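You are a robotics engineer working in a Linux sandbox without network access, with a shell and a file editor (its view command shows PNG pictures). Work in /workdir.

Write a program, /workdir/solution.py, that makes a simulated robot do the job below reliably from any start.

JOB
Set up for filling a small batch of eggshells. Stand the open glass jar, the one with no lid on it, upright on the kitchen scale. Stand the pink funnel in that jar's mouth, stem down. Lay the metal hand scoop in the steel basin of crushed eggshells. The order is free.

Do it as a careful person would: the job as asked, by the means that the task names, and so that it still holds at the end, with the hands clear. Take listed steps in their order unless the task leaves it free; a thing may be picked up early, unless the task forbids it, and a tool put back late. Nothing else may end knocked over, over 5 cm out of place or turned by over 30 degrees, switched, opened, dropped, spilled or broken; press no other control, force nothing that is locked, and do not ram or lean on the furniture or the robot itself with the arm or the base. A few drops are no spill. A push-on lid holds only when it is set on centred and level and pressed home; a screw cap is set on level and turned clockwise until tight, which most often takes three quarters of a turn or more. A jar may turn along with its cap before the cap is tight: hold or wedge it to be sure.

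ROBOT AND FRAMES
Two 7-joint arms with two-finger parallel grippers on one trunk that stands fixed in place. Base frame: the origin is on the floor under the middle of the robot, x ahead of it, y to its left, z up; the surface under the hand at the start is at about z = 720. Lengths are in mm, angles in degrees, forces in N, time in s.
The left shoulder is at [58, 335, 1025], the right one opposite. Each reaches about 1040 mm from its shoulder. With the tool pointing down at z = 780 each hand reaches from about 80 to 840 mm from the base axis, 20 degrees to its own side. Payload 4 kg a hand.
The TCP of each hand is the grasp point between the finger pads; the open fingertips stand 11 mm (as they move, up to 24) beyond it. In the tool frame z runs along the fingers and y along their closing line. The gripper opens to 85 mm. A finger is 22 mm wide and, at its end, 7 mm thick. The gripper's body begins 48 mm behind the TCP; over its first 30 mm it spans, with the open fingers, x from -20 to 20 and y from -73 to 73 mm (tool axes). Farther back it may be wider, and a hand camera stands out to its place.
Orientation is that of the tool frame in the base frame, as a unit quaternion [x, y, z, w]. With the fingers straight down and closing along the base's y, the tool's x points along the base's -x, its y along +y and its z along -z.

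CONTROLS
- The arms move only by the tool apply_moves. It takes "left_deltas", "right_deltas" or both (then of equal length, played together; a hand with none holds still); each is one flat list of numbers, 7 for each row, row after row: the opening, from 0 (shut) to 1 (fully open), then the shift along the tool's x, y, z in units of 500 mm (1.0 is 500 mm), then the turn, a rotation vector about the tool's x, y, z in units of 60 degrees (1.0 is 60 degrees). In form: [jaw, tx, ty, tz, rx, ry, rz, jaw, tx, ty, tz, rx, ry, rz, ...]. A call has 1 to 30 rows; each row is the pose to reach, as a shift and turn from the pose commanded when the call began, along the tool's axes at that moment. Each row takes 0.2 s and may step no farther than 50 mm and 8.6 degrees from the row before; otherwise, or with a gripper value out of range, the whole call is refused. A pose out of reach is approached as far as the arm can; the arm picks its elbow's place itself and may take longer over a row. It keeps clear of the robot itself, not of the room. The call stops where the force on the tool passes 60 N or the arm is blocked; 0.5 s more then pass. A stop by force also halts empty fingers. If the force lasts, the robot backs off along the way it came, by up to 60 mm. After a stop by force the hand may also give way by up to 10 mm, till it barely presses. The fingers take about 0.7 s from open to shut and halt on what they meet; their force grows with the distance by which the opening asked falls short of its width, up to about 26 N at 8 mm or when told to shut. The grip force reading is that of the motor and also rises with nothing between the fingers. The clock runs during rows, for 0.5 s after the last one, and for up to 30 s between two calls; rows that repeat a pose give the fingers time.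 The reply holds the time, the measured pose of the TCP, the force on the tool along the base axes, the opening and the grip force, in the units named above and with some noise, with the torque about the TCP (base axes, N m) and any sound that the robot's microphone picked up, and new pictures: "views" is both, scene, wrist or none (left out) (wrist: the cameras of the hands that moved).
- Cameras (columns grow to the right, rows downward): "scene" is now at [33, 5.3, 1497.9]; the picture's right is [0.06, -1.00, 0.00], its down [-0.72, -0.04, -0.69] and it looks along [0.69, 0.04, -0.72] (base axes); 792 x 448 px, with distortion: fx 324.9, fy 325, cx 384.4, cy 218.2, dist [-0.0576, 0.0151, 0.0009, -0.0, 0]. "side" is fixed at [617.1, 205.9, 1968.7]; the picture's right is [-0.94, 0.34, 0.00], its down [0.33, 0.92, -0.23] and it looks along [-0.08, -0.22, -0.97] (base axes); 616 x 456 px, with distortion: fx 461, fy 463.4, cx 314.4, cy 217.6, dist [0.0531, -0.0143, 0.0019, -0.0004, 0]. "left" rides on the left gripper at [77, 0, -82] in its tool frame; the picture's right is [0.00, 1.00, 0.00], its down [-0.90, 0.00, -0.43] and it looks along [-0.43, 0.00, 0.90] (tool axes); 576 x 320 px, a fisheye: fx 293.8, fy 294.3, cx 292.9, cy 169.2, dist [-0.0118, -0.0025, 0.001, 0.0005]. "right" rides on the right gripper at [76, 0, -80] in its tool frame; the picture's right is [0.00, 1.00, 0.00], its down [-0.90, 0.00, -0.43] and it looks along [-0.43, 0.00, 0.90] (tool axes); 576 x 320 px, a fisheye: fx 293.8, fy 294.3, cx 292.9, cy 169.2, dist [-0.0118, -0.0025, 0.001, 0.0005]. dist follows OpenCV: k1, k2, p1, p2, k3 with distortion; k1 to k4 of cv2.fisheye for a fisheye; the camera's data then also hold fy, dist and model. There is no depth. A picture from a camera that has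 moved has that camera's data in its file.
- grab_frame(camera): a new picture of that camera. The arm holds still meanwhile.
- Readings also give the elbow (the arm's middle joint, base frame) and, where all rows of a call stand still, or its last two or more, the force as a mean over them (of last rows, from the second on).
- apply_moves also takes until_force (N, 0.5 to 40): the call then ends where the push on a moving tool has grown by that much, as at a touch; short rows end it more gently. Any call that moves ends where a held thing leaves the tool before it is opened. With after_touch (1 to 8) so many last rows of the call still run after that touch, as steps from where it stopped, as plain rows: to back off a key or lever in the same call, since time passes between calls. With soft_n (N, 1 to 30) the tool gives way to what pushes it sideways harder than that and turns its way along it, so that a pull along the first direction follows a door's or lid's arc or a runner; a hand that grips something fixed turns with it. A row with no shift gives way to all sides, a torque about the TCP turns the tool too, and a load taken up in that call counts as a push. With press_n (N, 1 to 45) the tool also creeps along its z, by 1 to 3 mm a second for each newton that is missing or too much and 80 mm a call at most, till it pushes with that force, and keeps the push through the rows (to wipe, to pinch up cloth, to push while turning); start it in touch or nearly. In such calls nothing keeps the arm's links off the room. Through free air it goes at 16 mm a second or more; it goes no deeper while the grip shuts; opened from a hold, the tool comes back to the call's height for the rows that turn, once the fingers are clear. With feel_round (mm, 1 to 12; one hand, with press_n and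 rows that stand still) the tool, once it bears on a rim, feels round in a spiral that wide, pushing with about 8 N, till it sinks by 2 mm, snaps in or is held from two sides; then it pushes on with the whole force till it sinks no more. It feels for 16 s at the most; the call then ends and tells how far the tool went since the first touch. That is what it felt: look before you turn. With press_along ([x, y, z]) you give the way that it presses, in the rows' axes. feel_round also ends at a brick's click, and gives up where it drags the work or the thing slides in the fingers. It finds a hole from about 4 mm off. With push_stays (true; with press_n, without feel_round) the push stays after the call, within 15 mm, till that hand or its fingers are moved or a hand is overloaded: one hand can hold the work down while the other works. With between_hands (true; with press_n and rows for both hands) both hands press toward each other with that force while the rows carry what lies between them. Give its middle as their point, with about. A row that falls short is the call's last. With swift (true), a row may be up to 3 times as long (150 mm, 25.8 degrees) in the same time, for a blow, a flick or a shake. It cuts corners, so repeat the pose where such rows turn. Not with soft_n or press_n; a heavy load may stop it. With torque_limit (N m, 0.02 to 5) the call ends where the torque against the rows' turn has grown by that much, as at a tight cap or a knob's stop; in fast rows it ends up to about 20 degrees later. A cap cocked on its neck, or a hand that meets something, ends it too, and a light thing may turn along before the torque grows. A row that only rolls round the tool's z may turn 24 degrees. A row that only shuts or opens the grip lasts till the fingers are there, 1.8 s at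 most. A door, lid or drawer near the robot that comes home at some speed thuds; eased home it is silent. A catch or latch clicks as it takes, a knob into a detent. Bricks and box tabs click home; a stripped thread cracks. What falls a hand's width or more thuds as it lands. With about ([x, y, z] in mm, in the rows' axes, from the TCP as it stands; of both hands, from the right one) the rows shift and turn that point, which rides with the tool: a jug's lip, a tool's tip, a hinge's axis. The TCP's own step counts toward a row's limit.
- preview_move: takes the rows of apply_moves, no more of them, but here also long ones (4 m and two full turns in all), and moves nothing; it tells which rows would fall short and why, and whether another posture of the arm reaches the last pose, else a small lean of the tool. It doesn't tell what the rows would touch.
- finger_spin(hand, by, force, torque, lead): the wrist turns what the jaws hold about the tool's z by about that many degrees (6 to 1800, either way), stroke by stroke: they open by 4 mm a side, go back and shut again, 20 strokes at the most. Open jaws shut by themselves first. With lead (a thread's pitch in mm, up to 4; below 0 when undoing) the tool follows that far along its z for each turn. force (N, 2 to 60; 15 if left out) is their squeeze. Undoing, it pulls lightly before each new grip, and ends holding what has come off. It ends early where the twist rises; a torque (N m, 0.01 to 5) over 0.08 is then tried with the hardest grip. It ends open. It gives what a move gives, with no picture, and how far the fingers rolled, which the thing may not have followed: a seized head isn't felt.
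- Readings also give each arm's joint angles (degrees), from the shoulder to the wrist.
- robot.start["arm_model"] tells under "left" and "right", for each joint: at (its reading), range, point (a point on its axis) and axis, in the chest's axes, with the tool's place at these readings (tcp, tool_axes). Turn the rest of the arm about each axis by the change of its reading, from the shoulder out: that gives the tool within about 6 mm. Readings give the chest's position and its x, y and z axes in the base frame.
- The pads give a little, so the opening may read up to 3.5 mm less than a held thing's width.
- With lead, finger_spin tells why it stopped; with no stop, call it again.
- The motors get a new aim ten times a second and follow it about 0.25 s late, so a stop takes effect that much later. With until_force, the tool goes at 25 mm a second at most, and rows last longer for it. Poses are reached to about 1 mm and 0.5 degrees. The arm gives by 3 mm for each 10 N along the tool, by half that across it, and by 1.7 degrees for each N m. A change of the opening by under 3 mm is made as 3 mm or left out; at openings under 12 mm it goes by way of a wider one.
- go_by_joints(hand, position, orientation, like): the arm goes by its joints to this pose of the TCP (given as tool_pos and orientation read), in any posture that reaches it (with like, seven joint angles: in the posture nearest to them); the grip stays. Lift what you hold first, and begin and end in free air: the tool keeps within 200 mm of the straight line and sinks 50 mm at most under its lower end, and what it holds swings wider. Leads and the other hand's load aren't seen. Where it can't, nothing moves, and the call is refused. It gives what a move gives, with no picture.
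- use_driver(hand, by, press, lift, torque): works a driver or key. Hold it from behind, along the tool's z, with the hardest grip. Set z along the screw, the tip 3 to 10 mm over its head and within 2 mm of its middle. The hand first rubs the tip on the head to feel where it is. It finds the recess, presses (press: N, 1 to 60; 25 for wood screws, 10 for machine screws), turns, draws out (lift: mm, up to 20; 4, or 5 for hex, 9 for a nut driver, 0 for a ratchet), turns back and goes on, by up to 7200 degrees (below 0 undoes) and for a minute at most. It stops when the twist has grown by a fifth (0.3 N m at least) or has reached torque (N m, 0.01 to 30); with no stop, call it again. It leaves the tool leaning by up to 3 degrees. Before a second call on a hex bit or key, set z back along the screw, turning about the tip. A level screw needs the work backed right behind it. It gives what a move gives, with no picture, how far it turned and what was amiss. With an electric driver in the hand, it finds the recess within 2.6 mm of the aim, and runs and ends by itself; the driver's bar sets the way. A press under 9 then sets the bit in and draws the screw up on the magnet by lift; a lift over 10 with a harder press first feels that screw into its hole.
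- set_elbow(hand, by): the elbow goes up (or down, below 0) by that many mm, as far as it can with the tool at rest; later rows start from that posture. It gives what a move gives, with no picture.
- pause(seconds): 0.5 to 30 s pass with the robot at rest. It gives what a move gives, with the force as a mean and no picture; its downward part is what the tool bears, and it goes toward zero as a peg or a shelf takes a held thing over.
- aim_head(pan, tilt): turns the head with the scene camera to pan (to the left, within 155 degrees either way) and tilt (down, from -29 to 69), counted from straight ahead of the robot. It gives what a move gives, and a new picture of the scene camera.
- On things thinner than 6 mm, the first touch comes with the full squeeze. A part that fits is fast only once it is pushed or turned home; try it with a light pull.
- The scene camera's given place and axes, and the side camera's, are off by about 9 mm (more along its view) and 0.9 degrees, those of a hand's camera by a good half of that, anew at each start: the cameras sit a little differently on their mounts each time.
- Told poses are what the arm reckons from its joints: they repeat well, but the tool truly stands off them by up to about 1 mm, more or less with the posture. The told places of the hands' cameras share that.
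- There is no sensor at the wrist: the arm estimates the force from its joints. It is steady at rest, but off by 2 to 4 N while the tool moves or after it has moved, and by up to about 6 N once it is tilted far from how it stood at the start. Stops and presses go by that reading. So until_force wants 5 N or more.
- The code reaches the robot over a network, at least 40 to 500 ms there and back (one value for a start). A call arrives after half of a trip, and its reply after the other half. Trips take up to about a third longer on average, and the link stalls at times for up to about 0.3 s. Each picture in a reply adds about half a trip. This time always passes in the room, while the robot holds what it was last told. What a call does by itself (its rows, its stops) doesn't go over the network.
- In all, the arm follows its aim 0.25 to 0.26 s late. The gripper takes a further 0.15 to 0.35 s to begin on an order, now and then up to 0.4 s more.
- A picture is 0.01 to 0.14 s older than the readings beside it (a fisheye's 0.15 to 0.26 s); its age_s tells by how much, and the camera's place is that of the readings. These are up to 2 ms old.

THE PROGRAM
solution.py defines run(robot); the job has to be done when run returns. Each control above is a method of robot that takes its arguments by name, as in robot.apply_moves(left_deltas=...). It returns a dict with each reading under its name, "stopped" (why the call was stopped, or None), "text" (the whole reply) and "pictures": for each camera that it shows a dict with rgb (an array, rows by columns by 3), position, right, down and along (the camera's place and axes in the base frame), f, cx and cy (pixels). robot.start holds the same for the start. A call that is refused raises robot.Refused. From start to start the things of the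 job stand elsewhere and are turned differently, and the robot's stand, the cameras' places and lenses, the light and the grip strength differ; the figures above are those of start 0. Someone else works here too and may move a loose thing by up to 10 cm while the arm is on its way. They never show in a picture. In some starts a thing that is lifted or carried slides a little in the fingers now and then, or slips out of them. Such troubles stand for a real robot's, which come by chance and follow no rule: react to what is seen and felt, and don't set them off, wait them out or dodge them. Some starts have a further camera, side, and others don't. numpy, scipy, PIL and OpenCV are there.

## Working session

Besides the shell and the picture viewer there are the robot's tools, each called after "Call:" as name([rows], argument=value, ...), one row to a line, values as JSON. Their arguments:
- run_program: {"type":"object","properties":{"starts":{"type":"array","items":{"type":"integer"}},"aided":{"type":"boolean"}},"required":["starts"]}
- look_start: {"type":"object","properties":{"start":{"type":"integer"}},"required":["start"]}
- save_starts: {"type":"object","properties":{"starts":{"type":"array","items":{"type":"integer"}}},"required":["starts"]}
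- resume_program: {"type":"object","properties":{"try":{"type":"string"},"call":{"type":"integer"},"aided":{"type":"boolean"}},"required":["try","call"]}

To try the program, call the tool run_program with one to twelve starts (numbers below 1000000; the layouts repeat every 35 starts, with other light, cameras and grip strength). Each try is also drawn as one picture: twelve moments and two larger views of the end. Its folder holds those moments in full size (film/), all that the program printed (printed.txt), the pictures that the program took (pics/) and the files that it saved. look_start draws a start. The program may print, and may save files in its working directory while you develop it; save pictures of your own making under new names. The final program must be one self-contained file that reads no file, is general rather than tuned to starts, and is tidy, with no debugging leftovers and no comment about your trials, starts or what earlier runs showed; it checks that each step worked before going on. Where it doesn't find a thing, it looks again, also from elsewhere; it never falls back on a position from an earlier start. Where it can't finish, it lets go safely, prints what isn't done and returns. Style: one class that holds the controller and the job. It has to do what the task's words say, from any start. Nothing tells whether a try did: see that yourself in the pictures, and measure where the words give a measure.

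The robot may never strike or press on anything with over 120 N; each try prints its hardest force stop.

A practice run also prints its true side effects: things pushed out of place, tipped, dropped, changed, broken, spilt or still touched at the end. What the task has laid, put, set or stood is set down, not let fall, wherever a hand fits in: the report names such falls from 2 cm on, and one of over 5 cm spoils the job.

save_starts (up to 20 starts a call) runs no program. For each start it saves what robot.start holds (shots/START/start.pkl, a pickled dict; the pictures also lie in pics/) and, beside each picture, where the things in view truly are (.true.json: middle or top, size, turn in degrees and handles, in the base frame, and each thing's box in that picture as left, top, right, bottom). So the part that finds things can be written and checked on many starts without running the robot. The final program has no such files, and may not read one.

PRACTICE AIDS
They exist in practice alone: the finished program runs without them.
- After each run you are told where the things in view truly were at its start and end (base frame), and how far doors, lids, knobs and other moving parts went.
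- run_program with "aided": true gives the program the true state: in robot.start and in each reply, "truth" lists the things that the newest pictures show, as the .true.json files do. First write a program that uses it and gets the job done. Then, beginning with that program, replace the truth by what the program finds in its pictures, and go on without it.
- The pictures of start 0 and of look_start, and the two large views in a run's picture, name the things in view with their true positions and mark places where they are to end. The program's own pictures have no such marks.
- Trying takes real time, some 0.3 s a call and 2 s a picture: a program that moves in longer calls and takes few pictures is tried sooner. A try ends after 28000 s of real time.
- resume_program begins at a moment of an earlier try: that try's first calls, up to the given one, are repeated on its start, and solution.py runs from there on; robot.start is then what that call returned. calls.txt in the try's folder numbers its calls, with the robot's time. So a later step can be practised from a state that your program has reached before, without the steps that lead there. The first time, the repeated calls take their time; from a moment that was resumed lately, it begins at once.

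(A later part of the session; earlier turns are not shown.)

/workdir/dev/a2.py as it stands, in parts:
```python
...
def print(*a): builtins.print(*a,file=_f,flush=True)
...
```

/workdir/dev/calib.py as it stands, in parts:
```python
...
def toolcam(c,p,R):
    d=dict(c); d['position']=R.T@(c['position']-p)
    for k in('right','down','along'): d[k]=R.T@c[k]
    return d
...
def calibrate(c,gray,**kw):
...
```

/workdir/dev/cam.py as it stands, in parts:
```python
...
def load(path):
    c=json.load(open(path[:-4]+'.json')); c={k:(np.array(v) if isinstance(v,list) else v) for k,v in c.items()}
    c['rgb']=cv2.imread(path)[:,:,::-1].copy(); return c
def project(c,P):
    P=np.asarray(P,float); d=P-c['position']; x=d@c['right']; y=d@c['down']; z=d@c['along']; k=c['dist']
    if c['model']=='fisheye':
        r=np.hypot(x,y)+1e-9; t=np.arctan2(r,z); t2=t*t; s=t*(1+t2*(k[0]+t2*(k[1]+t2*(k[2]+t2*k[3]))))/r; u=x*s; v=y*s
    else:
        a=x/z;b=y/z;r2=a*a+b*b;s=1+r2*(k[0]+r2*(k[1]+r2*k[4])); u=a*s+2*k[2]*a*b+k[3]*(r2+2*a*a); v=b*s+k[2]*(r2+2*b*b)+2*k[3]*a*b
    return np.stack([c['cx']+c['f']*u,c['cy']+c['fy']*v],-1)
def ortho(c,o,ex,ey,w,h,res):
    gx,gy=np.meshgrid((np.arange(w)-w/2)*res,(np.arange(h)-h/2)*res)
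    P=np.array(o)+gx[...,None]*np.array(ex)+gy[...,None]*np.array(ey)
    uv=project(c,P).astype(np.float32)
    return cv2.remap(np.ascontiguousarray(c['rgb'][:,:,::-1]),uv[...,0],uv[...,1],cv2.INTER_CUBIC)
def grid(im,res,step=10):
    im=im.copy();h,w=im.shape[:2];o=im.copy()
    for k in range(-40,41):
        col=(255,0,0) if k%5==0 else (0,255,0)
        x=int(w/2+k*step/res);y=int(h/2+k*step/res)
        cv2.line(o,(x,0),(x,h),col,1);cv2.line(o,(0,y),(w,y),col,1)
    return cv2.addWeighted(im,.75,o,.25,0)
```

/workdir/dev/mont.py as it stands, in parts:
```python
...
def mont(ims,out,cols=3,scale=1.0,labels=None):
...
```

View /workdir/v.png

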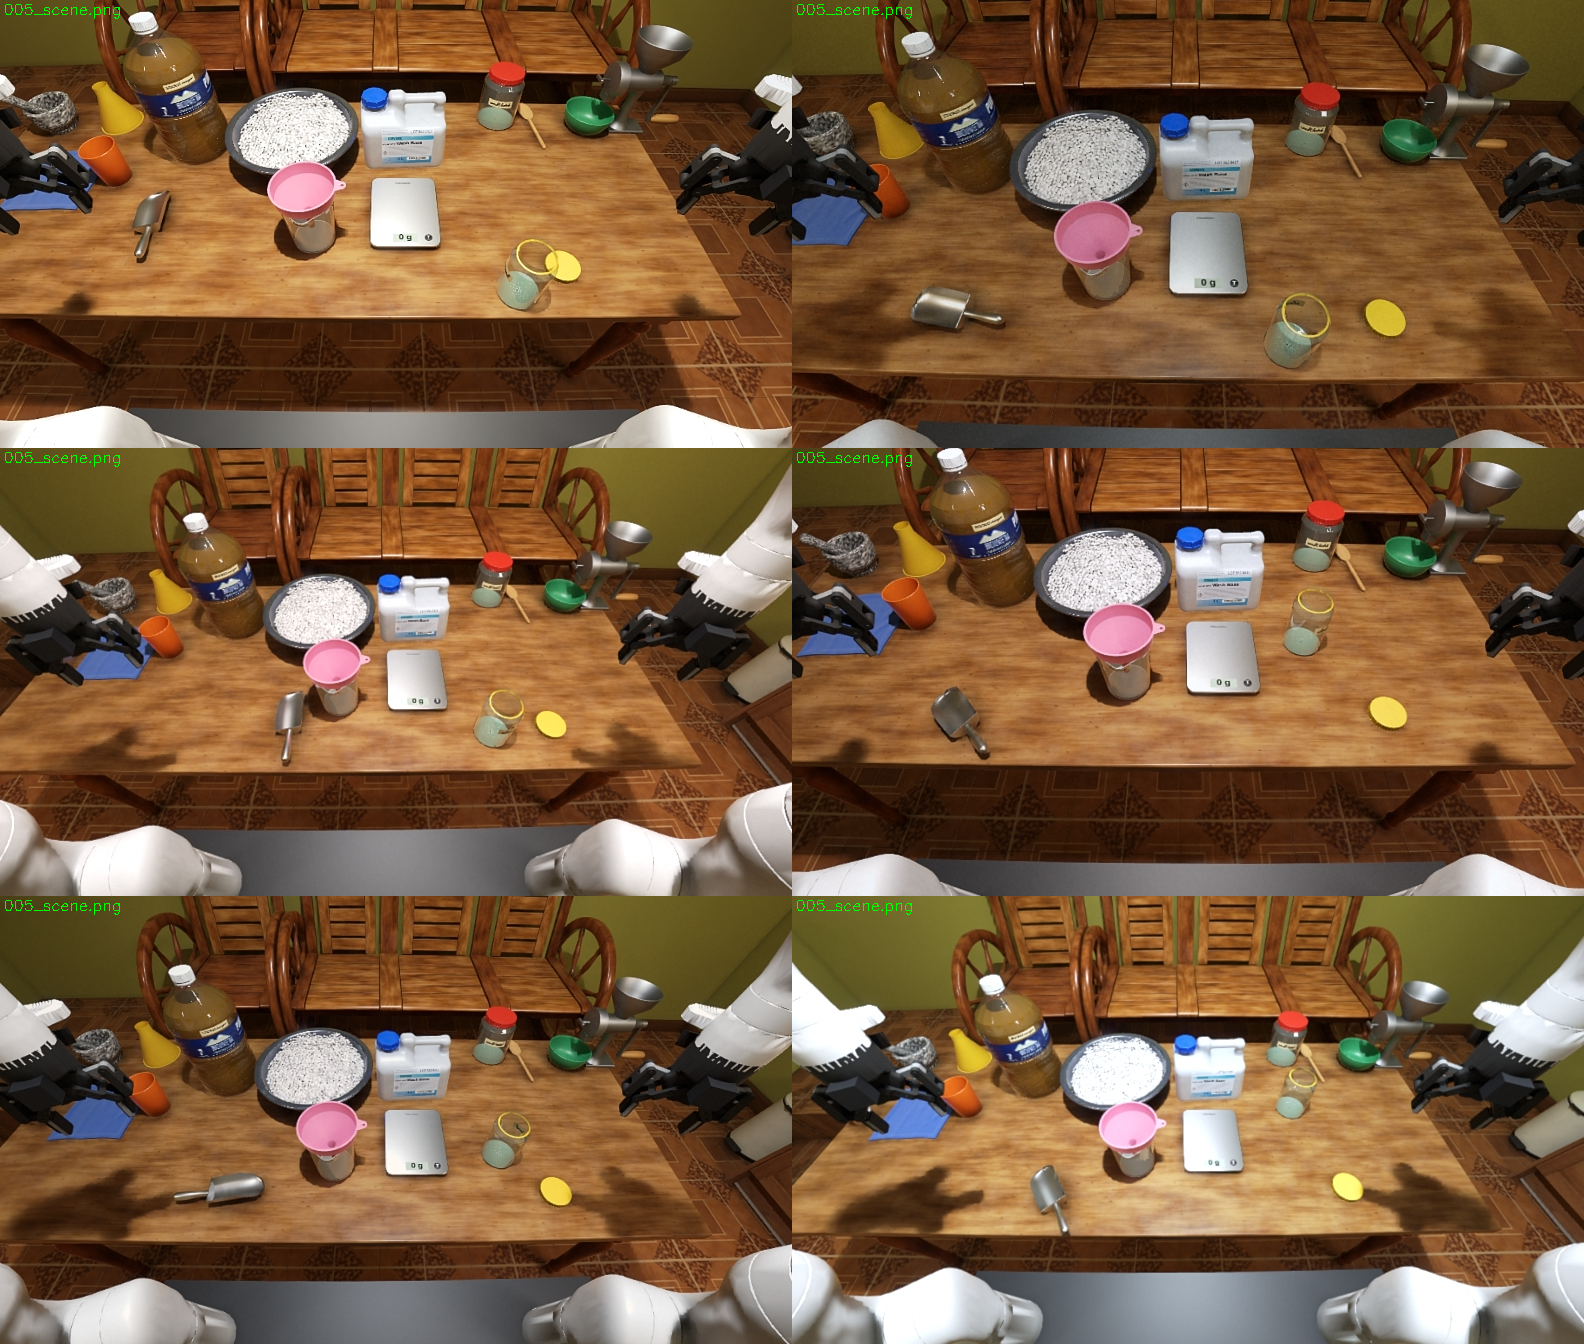

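```bash
cd /workdir && cat > dev/data.py <<'EOF'
import glob,pickle,os,sys,numpy as np,cv2,json
sys.path.insert(0,'/workdir/dev')
from cam import load
def frames(run):
    """list of (camera name, picture dict, truth, readings, file)"""
    d='/workdir/runs/'+run; log=pickle.load(open(d+'/log.pkl','rb'))
    files={c:sorted(glob.glob(f'{d}/pics/*_{c}.png')) for c in('scene','left','right','side')}; k={c:0 for c in files}; out=[]
    for pics,truth,rd in log:
        for c,p in pics.items():
            f=files[c][k[c]]; k[c]+=1; p=dict(p); p['rgb']=cv2.imread(f)[:,:,::-1].copy(); out.append((c,p,truth,rd,f))
    return out
RUNS=sorted(os.path.basename(os.path.dirname(f)) for f in glob.glob('/workdir/runs/008*/log.pkl'))
if __name__=='__main__':
    for i,(c,p,t,rd,f) in enumerate(frames('008_start14')):
        print(i,c,f[-14:],rd.get(c+'_tool_pos'),rd.get(c+'_opening'))
    print({k:(v if k!='rgb' else v.shape) for k,v in p.items()})
    print(t['hand scoop'],t['funnel'])
EOF
python3 dev/data.py; python3 - <<'EOF'
import sys; sys.path.insert(0,'/workdir/dev')
from data import *; from mont import mont
ims=[]
for r in ['008_start14','008_start15','008_start17','008_start19']:
    F=[f for f in frames(r) if f[0]=='right']
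    ims+=[F[i][4] for i in (2,3,5)]
mont(ims,'/workdir/v.png',3,.85)
EOF
```

```text
0 scene /000_scene.png None None
1 right /000_right.png [360.8, -106.0, 1147.3] 85.2
2 left s/000_left.png [378.7, 261.0, 1139.3] 85.2
3 side s/000_side.png None None
4 scene /005_scene.png None None
5 right /007_right.png [619.4, -53.0, 1008.6] 85.2
6 right /010_right.png [413.5, -292.7, 998.4] 85.2
7 right /012_right.png [414.4, -295.1, 935.3] 85.2
8 right /014_right.png [413.7, -295.3, 900.1] 85.2
9 right /017_right.png [413.9, -295.1, 900.1] 85.2
10 right /021_right.png [415.1, -295.4, 877.6] 72.5
11 right /023_right.png [414.4, -295.1, 916.1] 72.0
12 right /026_right.png [647.1, -49.4, 914.7] 72.0
13 scene /027_scene.png None None
14 right /032_right.png [647.5, -50.3, 960.7] 85.2
15 right /035_right.png [514.6, 123.5, 1039.7] 25.5
16 right /037_right.png [513.1, 123.1, 970.3] 25.5
17 right /039_right.png [513.7, 123.0, 950.4] 25.5
18 right /043_right.png [514.0, 123.6, 913.6] 4.8
19 right /046_right.png [513.7, 122.7, 1027.2] 4.8
20 scene /048_scene.png None None
21 right /050_right.png [589.0, -80.2, 1060.4] 4.8
22 scene /051_scene.png None None
23 right /055_right.png [588.7, -79.6, 969.5] 4.8
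24 right /059_right.png [588.1, -79.9, 1019.6] 20.8
25 right /061_right.png [608.6, -69.9, 1060.2] 84.8
26 left s/065_left.png [547.5, 579.7, 1000.1] 85.2
27 left s/067_left.png [548.2, 579.9, 900.4] 85.2
28 left s/070_left.png [547.4, 578.5, 819.8] 51.2
29 left s/072_left.png [547.8, 579.7, 790.2] 51.2
30 left s/076_left.png [547.6, 579.8, 749.2] 17.2
31 left s/080_left.png [546.7, 579.5, 920.6] 17.2
32 left s/084_left.png [760.7, 239.6, 890.4] 17.2
33 scene /085_scene.png None None
34 left s/091_left.png [761.1, 239.9, 889.3] 42.8
35 left s/093_left.png [750.1, 249.4, 980.5] 85.2
36 scene /096_scene.png None None
{'position': array([ 2.7000e+01, -2.0000e-01,  1.4893e+03]), 'right': array([-0.0015, -1.    ,  0.    ]), 'down': array([-0.7877,  0.0012, -0.6161]), 'along': array([ 0.6161, -0.0009, -0.7877]), 'f': 383.7, 'cx': 384.4, 'cy': 218.2, 'fy': 383.8, 'dist': array([-0.0576,  0.0151,  0.0009, -0.    ,  0.    ]), 'model': 'radial', 'age_s': 0.118, 'rgb': (448, 792, 3)}
{'name': 'hand scoop', 'centre': [773.0, 200.0, 841.0], 'size': [219.0, 75.0, 41.0], 'yaw': 121.0, 'tilt': 31, 'foot_top_z': [794.0, 889.0], 'handles': [[737.0, 254.0, 837.0]]} {'name': 'funnel', 'centre': [640.0, -65.0, 888.0], 'size': [158.0, 135.0, 141.0], 'yaw': -110.0, 'tilt': 3, 'foot_top_z': [812.0, 965.0]}
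```

View /workdir/v.png

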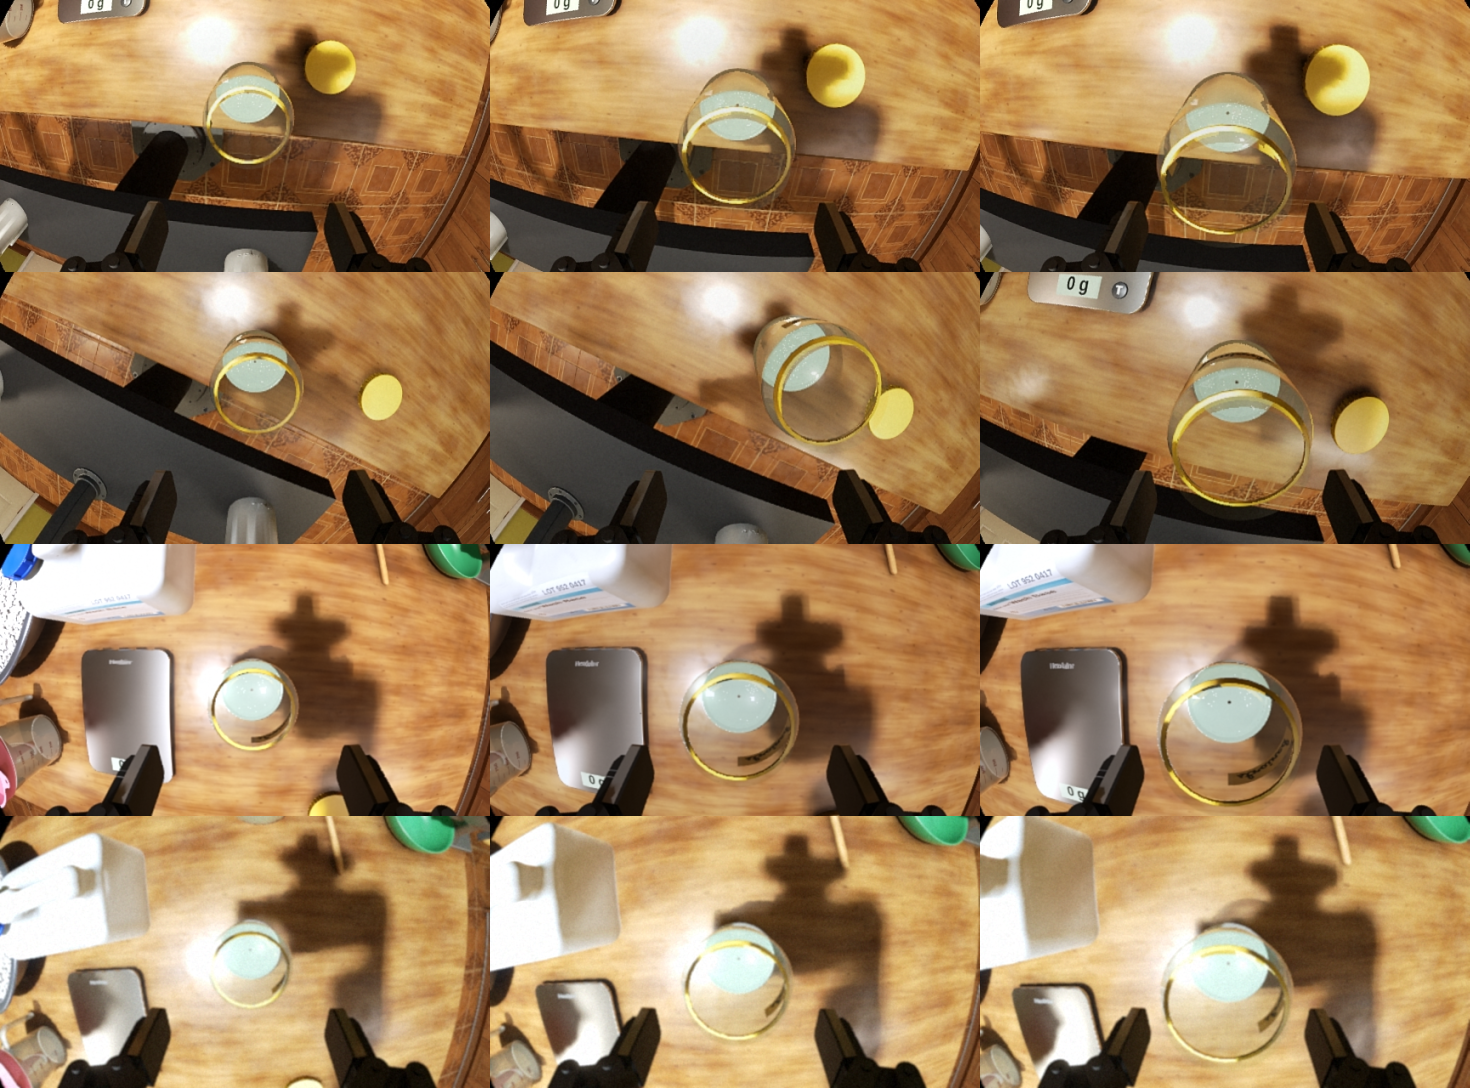

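```bash
cd /workdir && python3 - <<'EOF'
import sys; sys.path.insert(0,'/workdir/dev')
from data import *; from mont import mont
ims=[]
for r in RUNS[:8]:
    F=[f for f in frames(r) if f[0]=='left']
    ims+=[F[i][4] for i in (1,2,3)]
mont(ims,'/workdir/v.png',4,.7)
EOF
```

```text
(no output)
```

View /workdir/v.png

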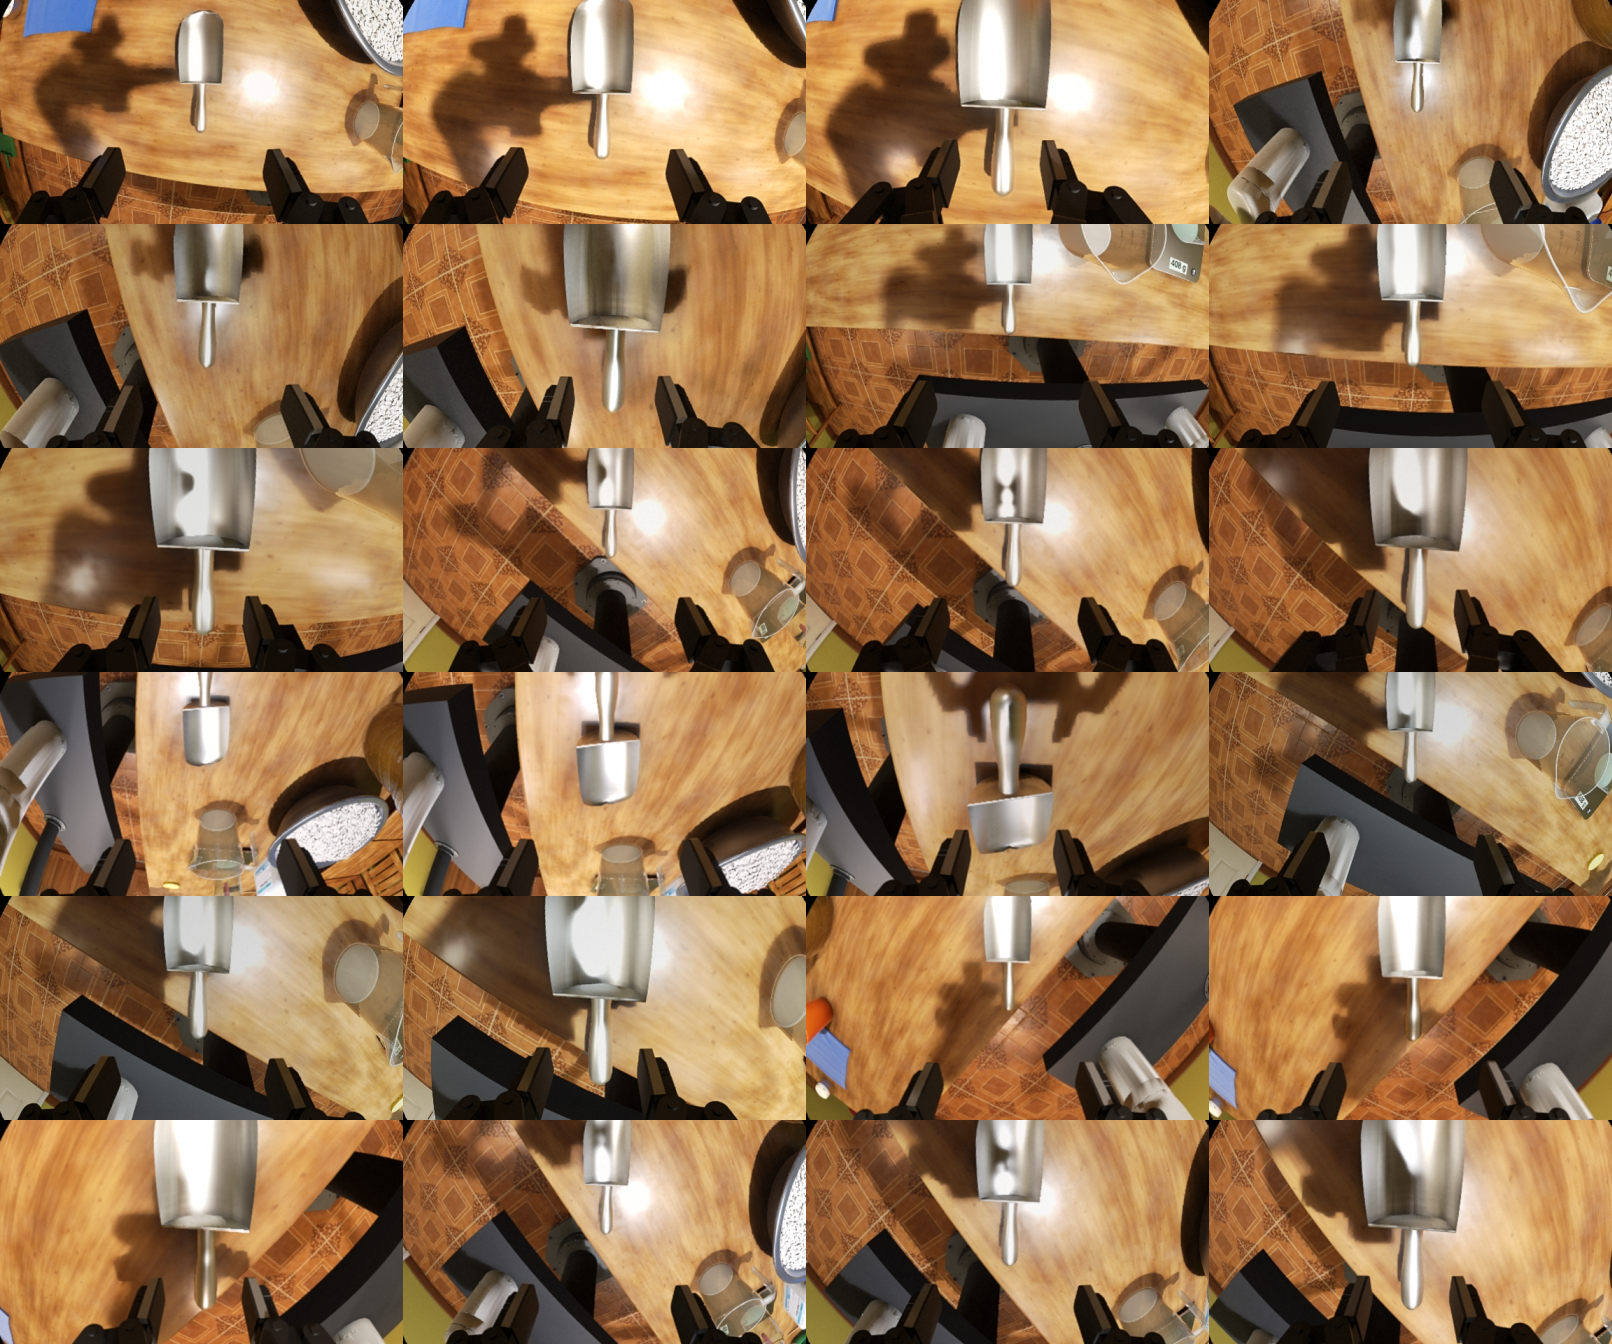

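```bash
cd /workdir && cat >> dev/data.py <<'EOF'
from calib import toolcam,calibrate
from scipy.spatial.transform import Rotation as Rot
def calframes(run):
    F=frames(run); fix={}
    for c,p,t,rd,f in F:
        if c in('left','right'):
            P=np.array(rd[c+'_tool_pos']);R=Rot.from_quat(rd[c+'_orientation']).as_matrix()
            if c not in fix:
                c0=toolcam(p,P,R); fix[c]=calibrate(c0,p['rgb'].max(2))[0]
            v=fix[c]; p['position']=p['position']+R@v[:3]; Q=R@Rot.from_rotvec(v[3:],degrees=True).as_matrix()@R.T
            for k in('right','down','along'): p[k]=Q@p[k]
    return F
EOF
python3 - <<'EOF'
import sys; sys.path.insert(0,'/workdir/dev')
from data import *; from mont import mont; from cam import *
ims=[]
def way(a): return np.array([np.cos(np.radians(a)),np.sin(np.radians(a)),0])
for r,i in(('008_start14',1),('008_start14',2),('008_start18',1)):
    F=[f for f in calframes(r) if f[0]=='left']
    c,p,t,rd,f=F[i]; s=t['hand scoop']; print(s,p['position'])
    for z in(745,760):
        ims.append(grid(ortho(p,[*s['centre'][:2],z],way(s['yaw']),way(s['yaw']-90),700,300,.35),.35))
mont(ims,'/workdir/v.png',2,1)
EOF
```

```text
{'name': 'hand scoop', 'centre': [589.0, 586.0, 741.0], 'size': [219.0, 75.0, 41.0], 'yaw': -171.0, 'tilt': 0, 'foot_top_z': [720.0, 761.0], 'handles': [[525.0, 574.0, 745.0]]} [ 605.5142896   582.084633   1096.36594528]
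{'name': 'hand scoop', 'centre': [589.0, 586.0, 741.0], 'size': [219.0, 75.0, 41.0], 'yaw': -171.0, 'tilt': 0, 'foot_top_z': [720.0, 761.0], 'handles': [[525.0, 574.0, 745.0]]} [605.80188933 582.08956508 996.66825786]
{'name': 'hand scoop', 'centre': [373.0, 409.0, 741.0], 'size': [219.0, 75.0, 41.0], 'yaw': 101.0, 'tilt': 0, 'foot_top_z': [720.0, 761.0], 'handles': [[359.0, 473.0, 745.0]]} [ 345.40834042  550.66343175 1043.96732541]
```

View /workdir/v.png

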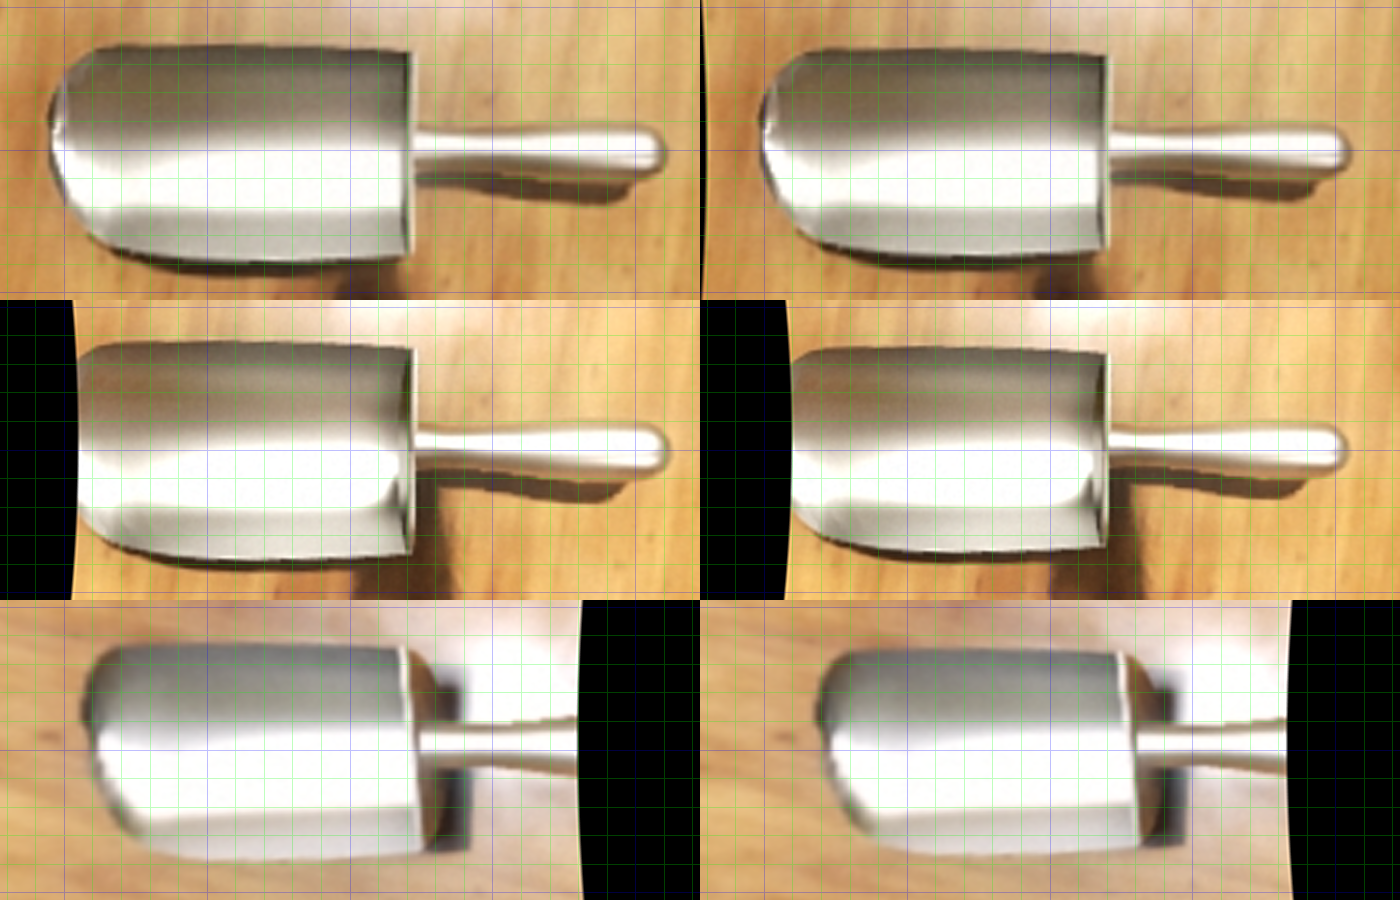

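```bash
cd /workdir && python3 - <<'EOF'
import sys; sys.path.insert(0,'/workdir/dev')
from data import *; from mont import mont
ims=[]
for r in ['006_start1','008_start14','008_start17','008_start19','008_start24']:
    F=sorted(glob.glob(f'/workdir/runs/{r}/pics/*_right.png'))
    ims+=[F[i] for i in (-12,-8,-4,-1)]
mont(ims,'/workdir/v.png',4,.7)
EOF
```

```text
(no output)
```

View /workdir/v.png

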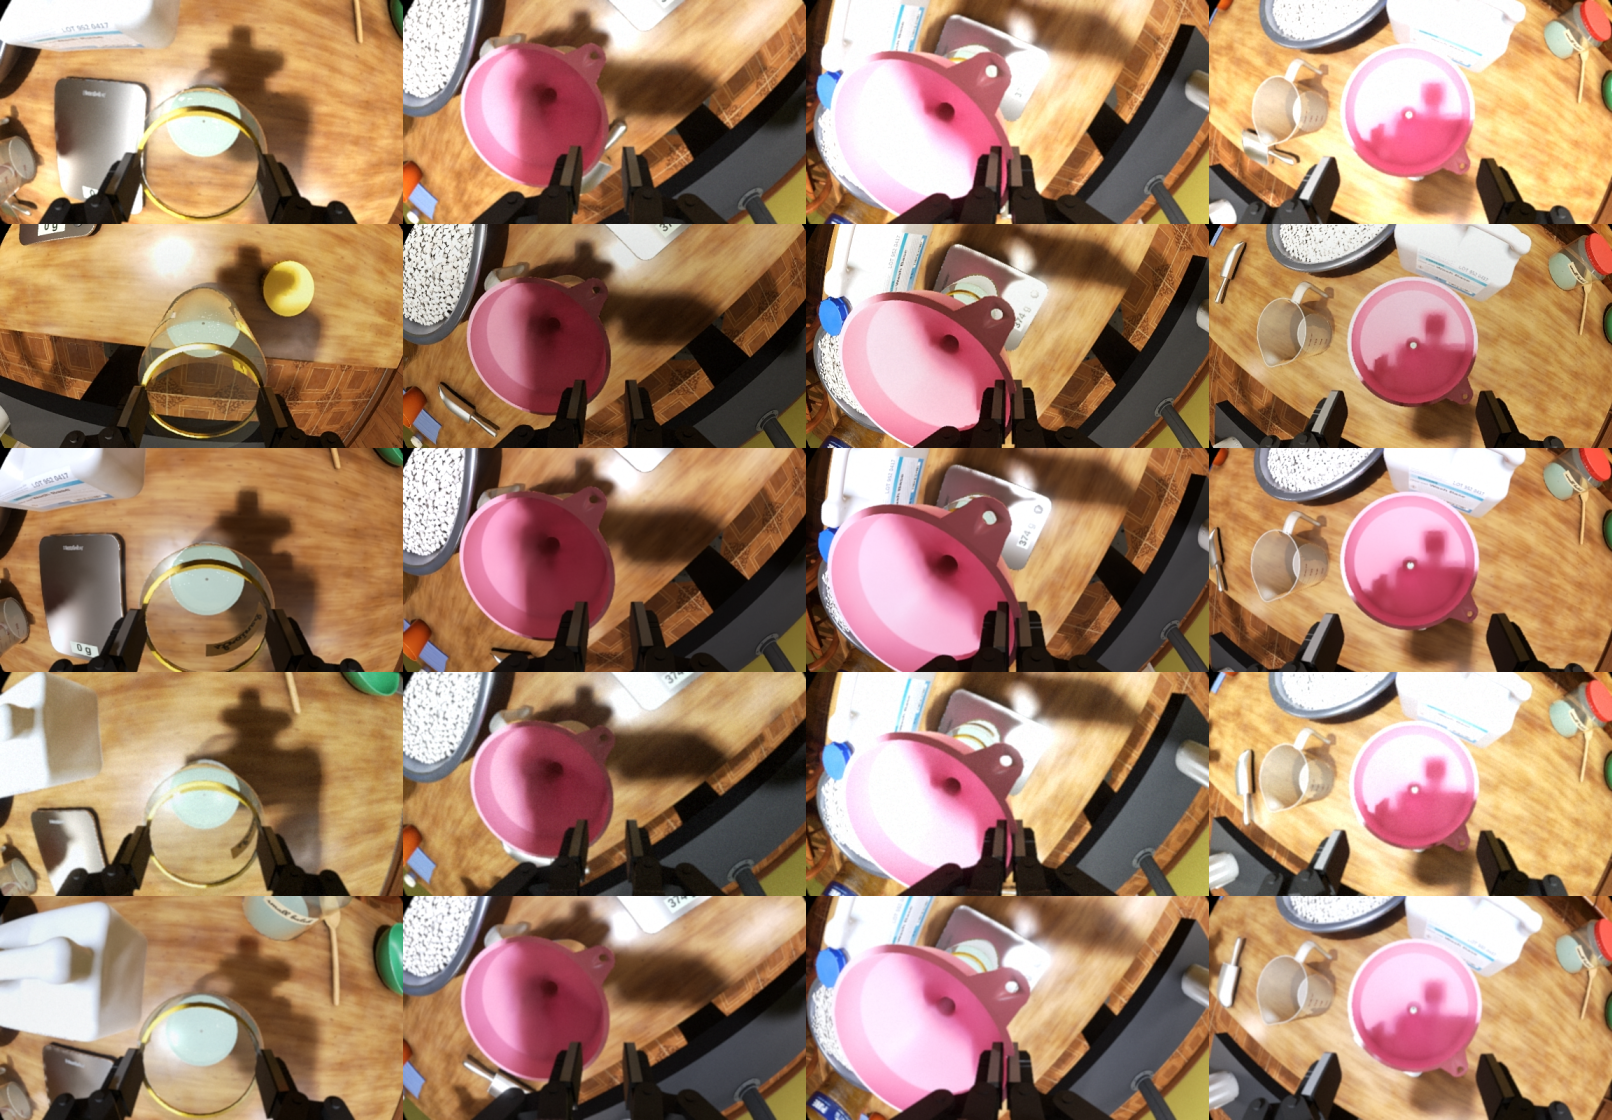

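```bash
cd /workdir && cat > dev/col.py <<'EOF'
from data import *; from cam import project
np.set_printoptions(precision=2,suppress=True,linewidth=180)
def way(a): return np.array([np.cos(np.radians(a)),np.sin(np.radians(a)),0])
def feat(rgb):
    l=np.log(rgb.astype(np.float32)+12); return np.dstack([l.mean(2),l[...,0]-l[...,1],l[...,1]-l[...,2]])
def at(p,P):
    uv=project(p,P).round().astype(int); ok=(uv[:,0]>=0)&(uv[:,0]<p['rgb'].shape[1])&(uv[:,1]>=0)&(uv[:,1]<p['rgb'].shape[0]); uv=uv[ok]
    return feat(p['rgb'])[uv[:,1],uv[:,0]]
def circ(c,r,z): return np.array([[*(np.array(c[:2])+r*way(a)[:2]),z] for a in range(0,360,6)])
out={}
for r in RUNS:
    F=calframes(r); R=[f for f in F if f[0]=='right']; L=[f for f in F if f[0]=='left']; S=[f for f in F if f[0]=='scene']
    def add(n,v): out.setdefault(n,[]).append(np.percentile(v,[20,50,80],axis=0).T.ravel())
    c,p,t,*_=R[2]; j=t['strained jar']['centre']; add('teal',at(p,circ(j,25,728))); add('ring',at(p,circ(j,38,870))); add('wood',at(p,circ(j,90,720)))
    c,p,t,*_=R[10]; j=t['funnel']['centre']; add('pink',at(p,circ([j[0],j[1]+12],55,904)))
    c,p,t,*_=L[2]; s=t['hand scoop']; add('steel',at(p,circ(np.array(s['centre'])-20*way(s['yaw']),25,745)))
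    c,p,t,*_=S[1]; j=t['strained jar']['centre']; add('s teal',at(p,circ(j,12,728))); add('s wood',at(p,circ([450,-100],200,720)))
    j=t['funnel']['centre']; add('s pink',at(p,circ([j[0],j[1]+12],35,904)));add('s chips',at(p,circ(t['steel basin']['centre'],60,830))); add('s pan',at(p,circ(t['kitchen scale pan']['top'],40,738)))
    s=t['hand scoop']; add('s steel',at(p,circ(np.array(s['centre'])-40*way(s['yaw']),15,745)))
for n,v in out.items():
    v=np.array(v); print(n.ljust(8),'min',v.min(0),'\n         max',v.max(0))
EOF
cd dev && python3 col.py
```

```text
teal     min [ 5.15  5.2   5.2  -0.12 -0.11 -0.09  0.    0.    0.  ] 
         max [ 5.56  5.56  5.57 -0.05 -0.04  0.05  0.1   0.11  0.33]
ring     min [ 4.2   4.49  4.88 -0.08  0.03  0.09  0.    0.12  0.25] 
         max [5.28 5.5  5.57 0.17 0.29 0.37 0.49 0.76 1.01]
wood     min [3.97 4.6  4.99 0.03 0.1  0.24 0.06 0.25 0.39] 
         max [4.89 5.35 5.52 0.16 0.27 0.42 0.21 0.45 0.59]
pink     min [ 3.92  4.05  4.89  0.44  0.78  0.91 -0.26 -0.22 -0.19] 
         max [ 4.3   4.64  5.27  0.61  0.97  1.06 -0.13 -0.06 -0.03]
steel    min [ 4.46  4.99  5.12 -0.03 -0.02  0.02 -0.01  0.    0.04] 
         max [5.37 5.51 5.58 0.03 0.07 0.11 0.06 0.17 0.26]
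s teal   min [ 4.73  4.8   4.84 -0.14 -0.14 -0.14  0.07  0.08  0.08] 
         max [ 5.25  5.26  5.27 -0.04  0.02  0.12  0.21  0.24  0.29]
s wood   min [3.78 4.64 4.79 0.01 0.17 0.26 0.07 0.29 0.41] 
         max [5.04 5.17 5.27 0.29 0.39 0.58 0.4  0.56 0.66]
s pink   min [ 4.97  5.09  5.11  0.2   0.24  0.25 -0.26 -0.23 -0.21] 
         max [ 5.47  5.48  5.5   0.48  0.5   0.61 -0.13 -0.11 -0.11]
s chips  min [ 5.13  5.29  5.37 -0.01 -0.01 -0.01 -0.05 -0.04 -0.03] 
         max [5.57 5.59 5.59 0.03 0.03 0.03 0.03 0.04 0.04]
s pan    min [ 5.06  5.18  5.27 -0.04 -0.03 -0.03 -0.05 -0.04 -0.04] 
         max [5.46 5.55 5.58 0.02 0.02 0.03 0.04 0.05 0.07]
s steel  min [ 3.61  4.55  4.63 -0.02 -0.02  0.01 -0.03 -0.03 -0.02] 
         max [4.96 5.36 5.58 0.08 0.09 0.28 0.11 0.18 0.3 ]
```

```bash
cd /workdir && cat > dev/vis.py <<'EOF'
import itertools
import cv2, numpy as np
from scipy.spatial.transform import Rotation as Rot
TABLE=720.
LIGHT,RED,YELLOW=0,1,2
def shades(rgb):
    log=np.log(cv2.GaussianBlur(rgb.astype(np.float32),(0,0),.6)+12)
    return np.dstack([log.mean(2),log[...,0]-log[...,1],log[...,1]-log[...,2]])
def project(view,points):
    axes=np.c_[view['right'],view['down'],view['along']]
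    x,y,z=np.moveaxis((points-view['position'])@axes,-1,0); k=view['dist']
    if view['model']=='fisheye':
        r=np.hypot(x,y)+1e-9; t=np.arctan2(r,z); q=t*t
        s=t*(1+q*(k[0]+q*(k[1]+q*(k[2]+q*k[3]))))/r; u,v=x*s,y*s
    else:
        z=np.maximum(z,1); a,b=x/z,y/z; q=a*a+b*b; s=1+q*(k[0]+q*(k[1]+q*k[4]))
        u=a*s+2*k[2]*a*b+k[3]*(q+2*a*a); v=b*s+k[2]*(q+2*b*b)+2*k[3]*a*b
    return np.stack([view['cx']+view['f']*u,view['cy']+view['fy']*v],-1)
def sample(image,pixels):
    flat=np.clip(pixels,-9,9999).reshape(len(pixels),-1,2).astype(np.float32)
    out=cv2.remap(image,flat,None,cv2.INTER_LINEAR,borderMode=cv2.BORDER_CONSTANT,borderValue=(np.nan,)*3)
    return out.reshape(pixels.shape[:-1]+image.shape[2:])
def turn(poses):
    poses=np.atleast_2d(poses)
    tilt=Rot.from_rotvec(np.c_[poses[:,4:6],np.zeros(len(poses))],degrees=True)
    return (tilt*Rot.from_euler('z',poses[:,3],degrees=True)).as_matrix()
def rate(views,model,poses,each=False):
    total=np.zeros((len(model),len(poses)))
    for k in range(0,len(poses),2000):
        some=poses[k:k+2000]; axes=turn(some)
        for j,(weight,cue,points) in enumerate(model):
            world=(points.reshape(-1,3)@axes.transpose(0,2,1)+some[:,None,:3]).reshape(len(some),*points.shape)
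            for view in views:
                seen=np.moveaxis(sample(view['shades'],project(view,world)),(1,-1),(0,1))
                total[j,k:k+2000]+=np.nan_to_num(cue(*seen)).mean(-1)/len(views)
    if each: return total
    w=np.array([m[0] for m in model]); return w@total/w.sum()
def lattice(centre,reach,step):
    axes=[c+(np.arange(-(r//s),r//s+1)*s if r else np.zeros(1)) for c,r,s in zip(centre,reach,step)]
    return np.stack(np.meshgrid(*axes,indexing='ij'),-1).reshape(-1,len(centre))
def climb(views,model,pose,step,rounds=4):
    step=np.array(step,float); around=lattice(np.zeros(6),(step>0)*1,np.ones(6))
    for _ in range(rounds):
        for _ in range(8):
            poses=pose+around*step; scores=rate(views,model,poses); best=scores.argmax(); pose=poses[best]
            if not around[best].any(): break
        step=step/2
    return pose,scores[best]
def soft(x,knee): return x/(abs(x)+knee)
def ramp(x,low,high): return np.clip((x-low)/(high-low),0,1)
def apart(p,q): return np.sqrt((.5*(p[0]-q[0]))**2+(p[1]-q[1])**2+(p[2]-q[2])**2)
def circle(r,z,n=48):
    a=np.arange(n)*2*np.pi/n; return np.c_[r*np.cos(a),r*np.sin(a),np.full(n,z)]
def rings(radii,z,n=48): return np.array([circle(r,z,n) for r in radii])
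def disc(r,z): return np.r_[circle(r,z,14),circle(r/2,z,7)][None]
def teal(c): return ramp(-c[RED],-.12,.04)*ramp(c[YELLOW],-.06,0)*ramp(-c[YELLOW],-.5,-.3)*ramp(c[RED],-.4,-.25)*ramp(c[LIGHT],3.8,4.3)
def gold_line(i,c,o):
    gold=lambda p:p[YELLOW]-1.3*p[RED]
    return .5*soft(gold(c)-np.maximum(gold(i),gold(o)),.1)+.5*soft(apart(c,(i+o)/2)-apart(i,o)/2,.1)
def jar_model(gap,rr=38,zr=150,rd=43,zd=7):
    return [(1,teal,disc(32,zd)),(1.5,lambda i,o:soft(o[RED]-i[RED],.1),rings((rd-gap,rd+gap),zd)),
            (3,gold_line,rings((rr-gap-2.5,rr,rr+gap+2.5),zr))]
EOF
cat > dev/tj.py <<'EOF'
from data import *; from vis import *; import time
np.set_printoptions(precision=2,suppress=True,linewidth=180)
D=[]
for r in RUNS:
    F=calframes(r); R=[f for f in F if f[0]=='right']
    for i in(2,3,4):
        c,p,t,rd,f=R[i]; p['shades']=shades(p['rgb']); D.append((r,i,p,np.r_[t['strained jar']['centre'][:2],720,0,0,0]))
from scipy.optimize import minimize
def f(v,show=False):
    E=[];S=[]
    for r,i,p,j in D:
        m=jar_model(1.5,*v); q,s=climb([p],m,j,[2,2,0,0,0,0],3); E.append((q-j)[:2]);S.append(s)
        if show: print(r,i,(q-j)[:2],rate([p],m,q[None],1).ravel())
    return -np.mean(S),np.std(E,0),np.mean(E,0)
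print(f([38,150,43,7]))
v=minimize(lambda v:f(v)[0],[38,150,43,7],method='Nelder-Mead',options=dict(maxfev=60,initial_simplex=np.array([38,150,43,7])+np.r_[np.zeros((1,4)),np.diag([1,3,1,4])])).x
print(v,f(v,True))
EOF
cd dev && time python3 tj.py
```

```text
(np.float64(-0.40618442595440124), array([2.12, 1.8 ]), array([ 1.97, -0.75]))
008_start14 2 [3. 2.] [0.78 0.26 0.48]
008_start14 3 [3.5 1.5] [0.6  0.29 0.51]
008_start14 4 [4.5 2. ] [0.51 0.32 0.5 ]
008_start15 2 [-0.5 -1.5] [0.69 0.46 0.77]
008_start15 3 [-3. -3.] [ 0.68  0.17 -0.08]
008_start15 4 [ 0.5 -1.5] [0.6  0.4  0.68]
008_start16 2 [ 1.5 -2. ] [0.79 0.41 0.56]
008_start16 3 [ 2.5 -1.5] [0.68 0.41 0.56]
008_start16 4 [ 3.  -1.5] [0.6  0.43 0.6 ]
008_start17 2 [2. 1.] [0.88 0.48 0.71]
008_start17 3 [2. 1.] [0.88 0.49 0.78]
008_start17 4 [1.5 2. ] [0.9  0.48 0.79]
008_start18 2 [ 0.5 -2. ] [0.76 0.44 0.72]
008_start18 3 [ 0.5 -1.5] [0.71 0.44 0.62]
008_start18 4 [ 1.  -1.5] [0.72 0.44 0.61]
008_start19 2 [ 1. -2.] [0.94 0.34 0.49]
008_start19 3 [ 0.5 -1. ] [0.93 0.33 0.59]
008_start19 4 [ 1.  -1.5] [0.92 0.41 0.58]
008_start20 2 [1.  0.5] [0.79 0.54 0.72]
008_start20 3 [1.  0.5] [0.6  0.58 0.8 ]
008_start20 4 [1.  0.5] [0.58 0.56 0.81]
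008_start21 2 [3.5 0. ] [0.98 0.47 0.51]
008_start21 3 [4.  0.5] [0.93 0.5  0.72]
008_start21 4 [4.  0.5] [0.88 0.53 0.75]
008_start24 2 [ 3. -4.] [0.98 0.24 0.35]
008_start24 3 [ 2.5 -3. ] [1.   0.27 0.42]
008_start24 4 [ 2. -2.] [0.92 0.25 0.5 ]
008_start25 2 [ 1.  -2.5] [0.98 0.41 0.67]
008_start25 3 [ 0.5 -2.5] [0.99 0.45 0.75]
008_start25 4 [ 1.5 -2.5] [0.99 0.49 0.78]
008_start27 2 [ 0.5 -0.5] [0.85 0.39 0.64]
008_start27 3 [0. 0.] [0.74 0.42 0.59]
008_start27 4 [0. 0.] [0.66 0.42 0.58]
008_start29 2 [ 1.  -1.5] [0.82 0.46 0.65]
008_start29 3 [-4.5  1. ] [ 0.97  0.04 -0.08]
008_start29 4 [ 1.  -0.5] [0.77 0.51 0.77]
[ 37.89 146.13  46.66   9.94] (np.float64(-0.581260922788219), array([1.76, 1.56]), array([ 1.33, -0.74]))
real	0m27.436s
user	0m25.693s
sys	0m1.803s
```

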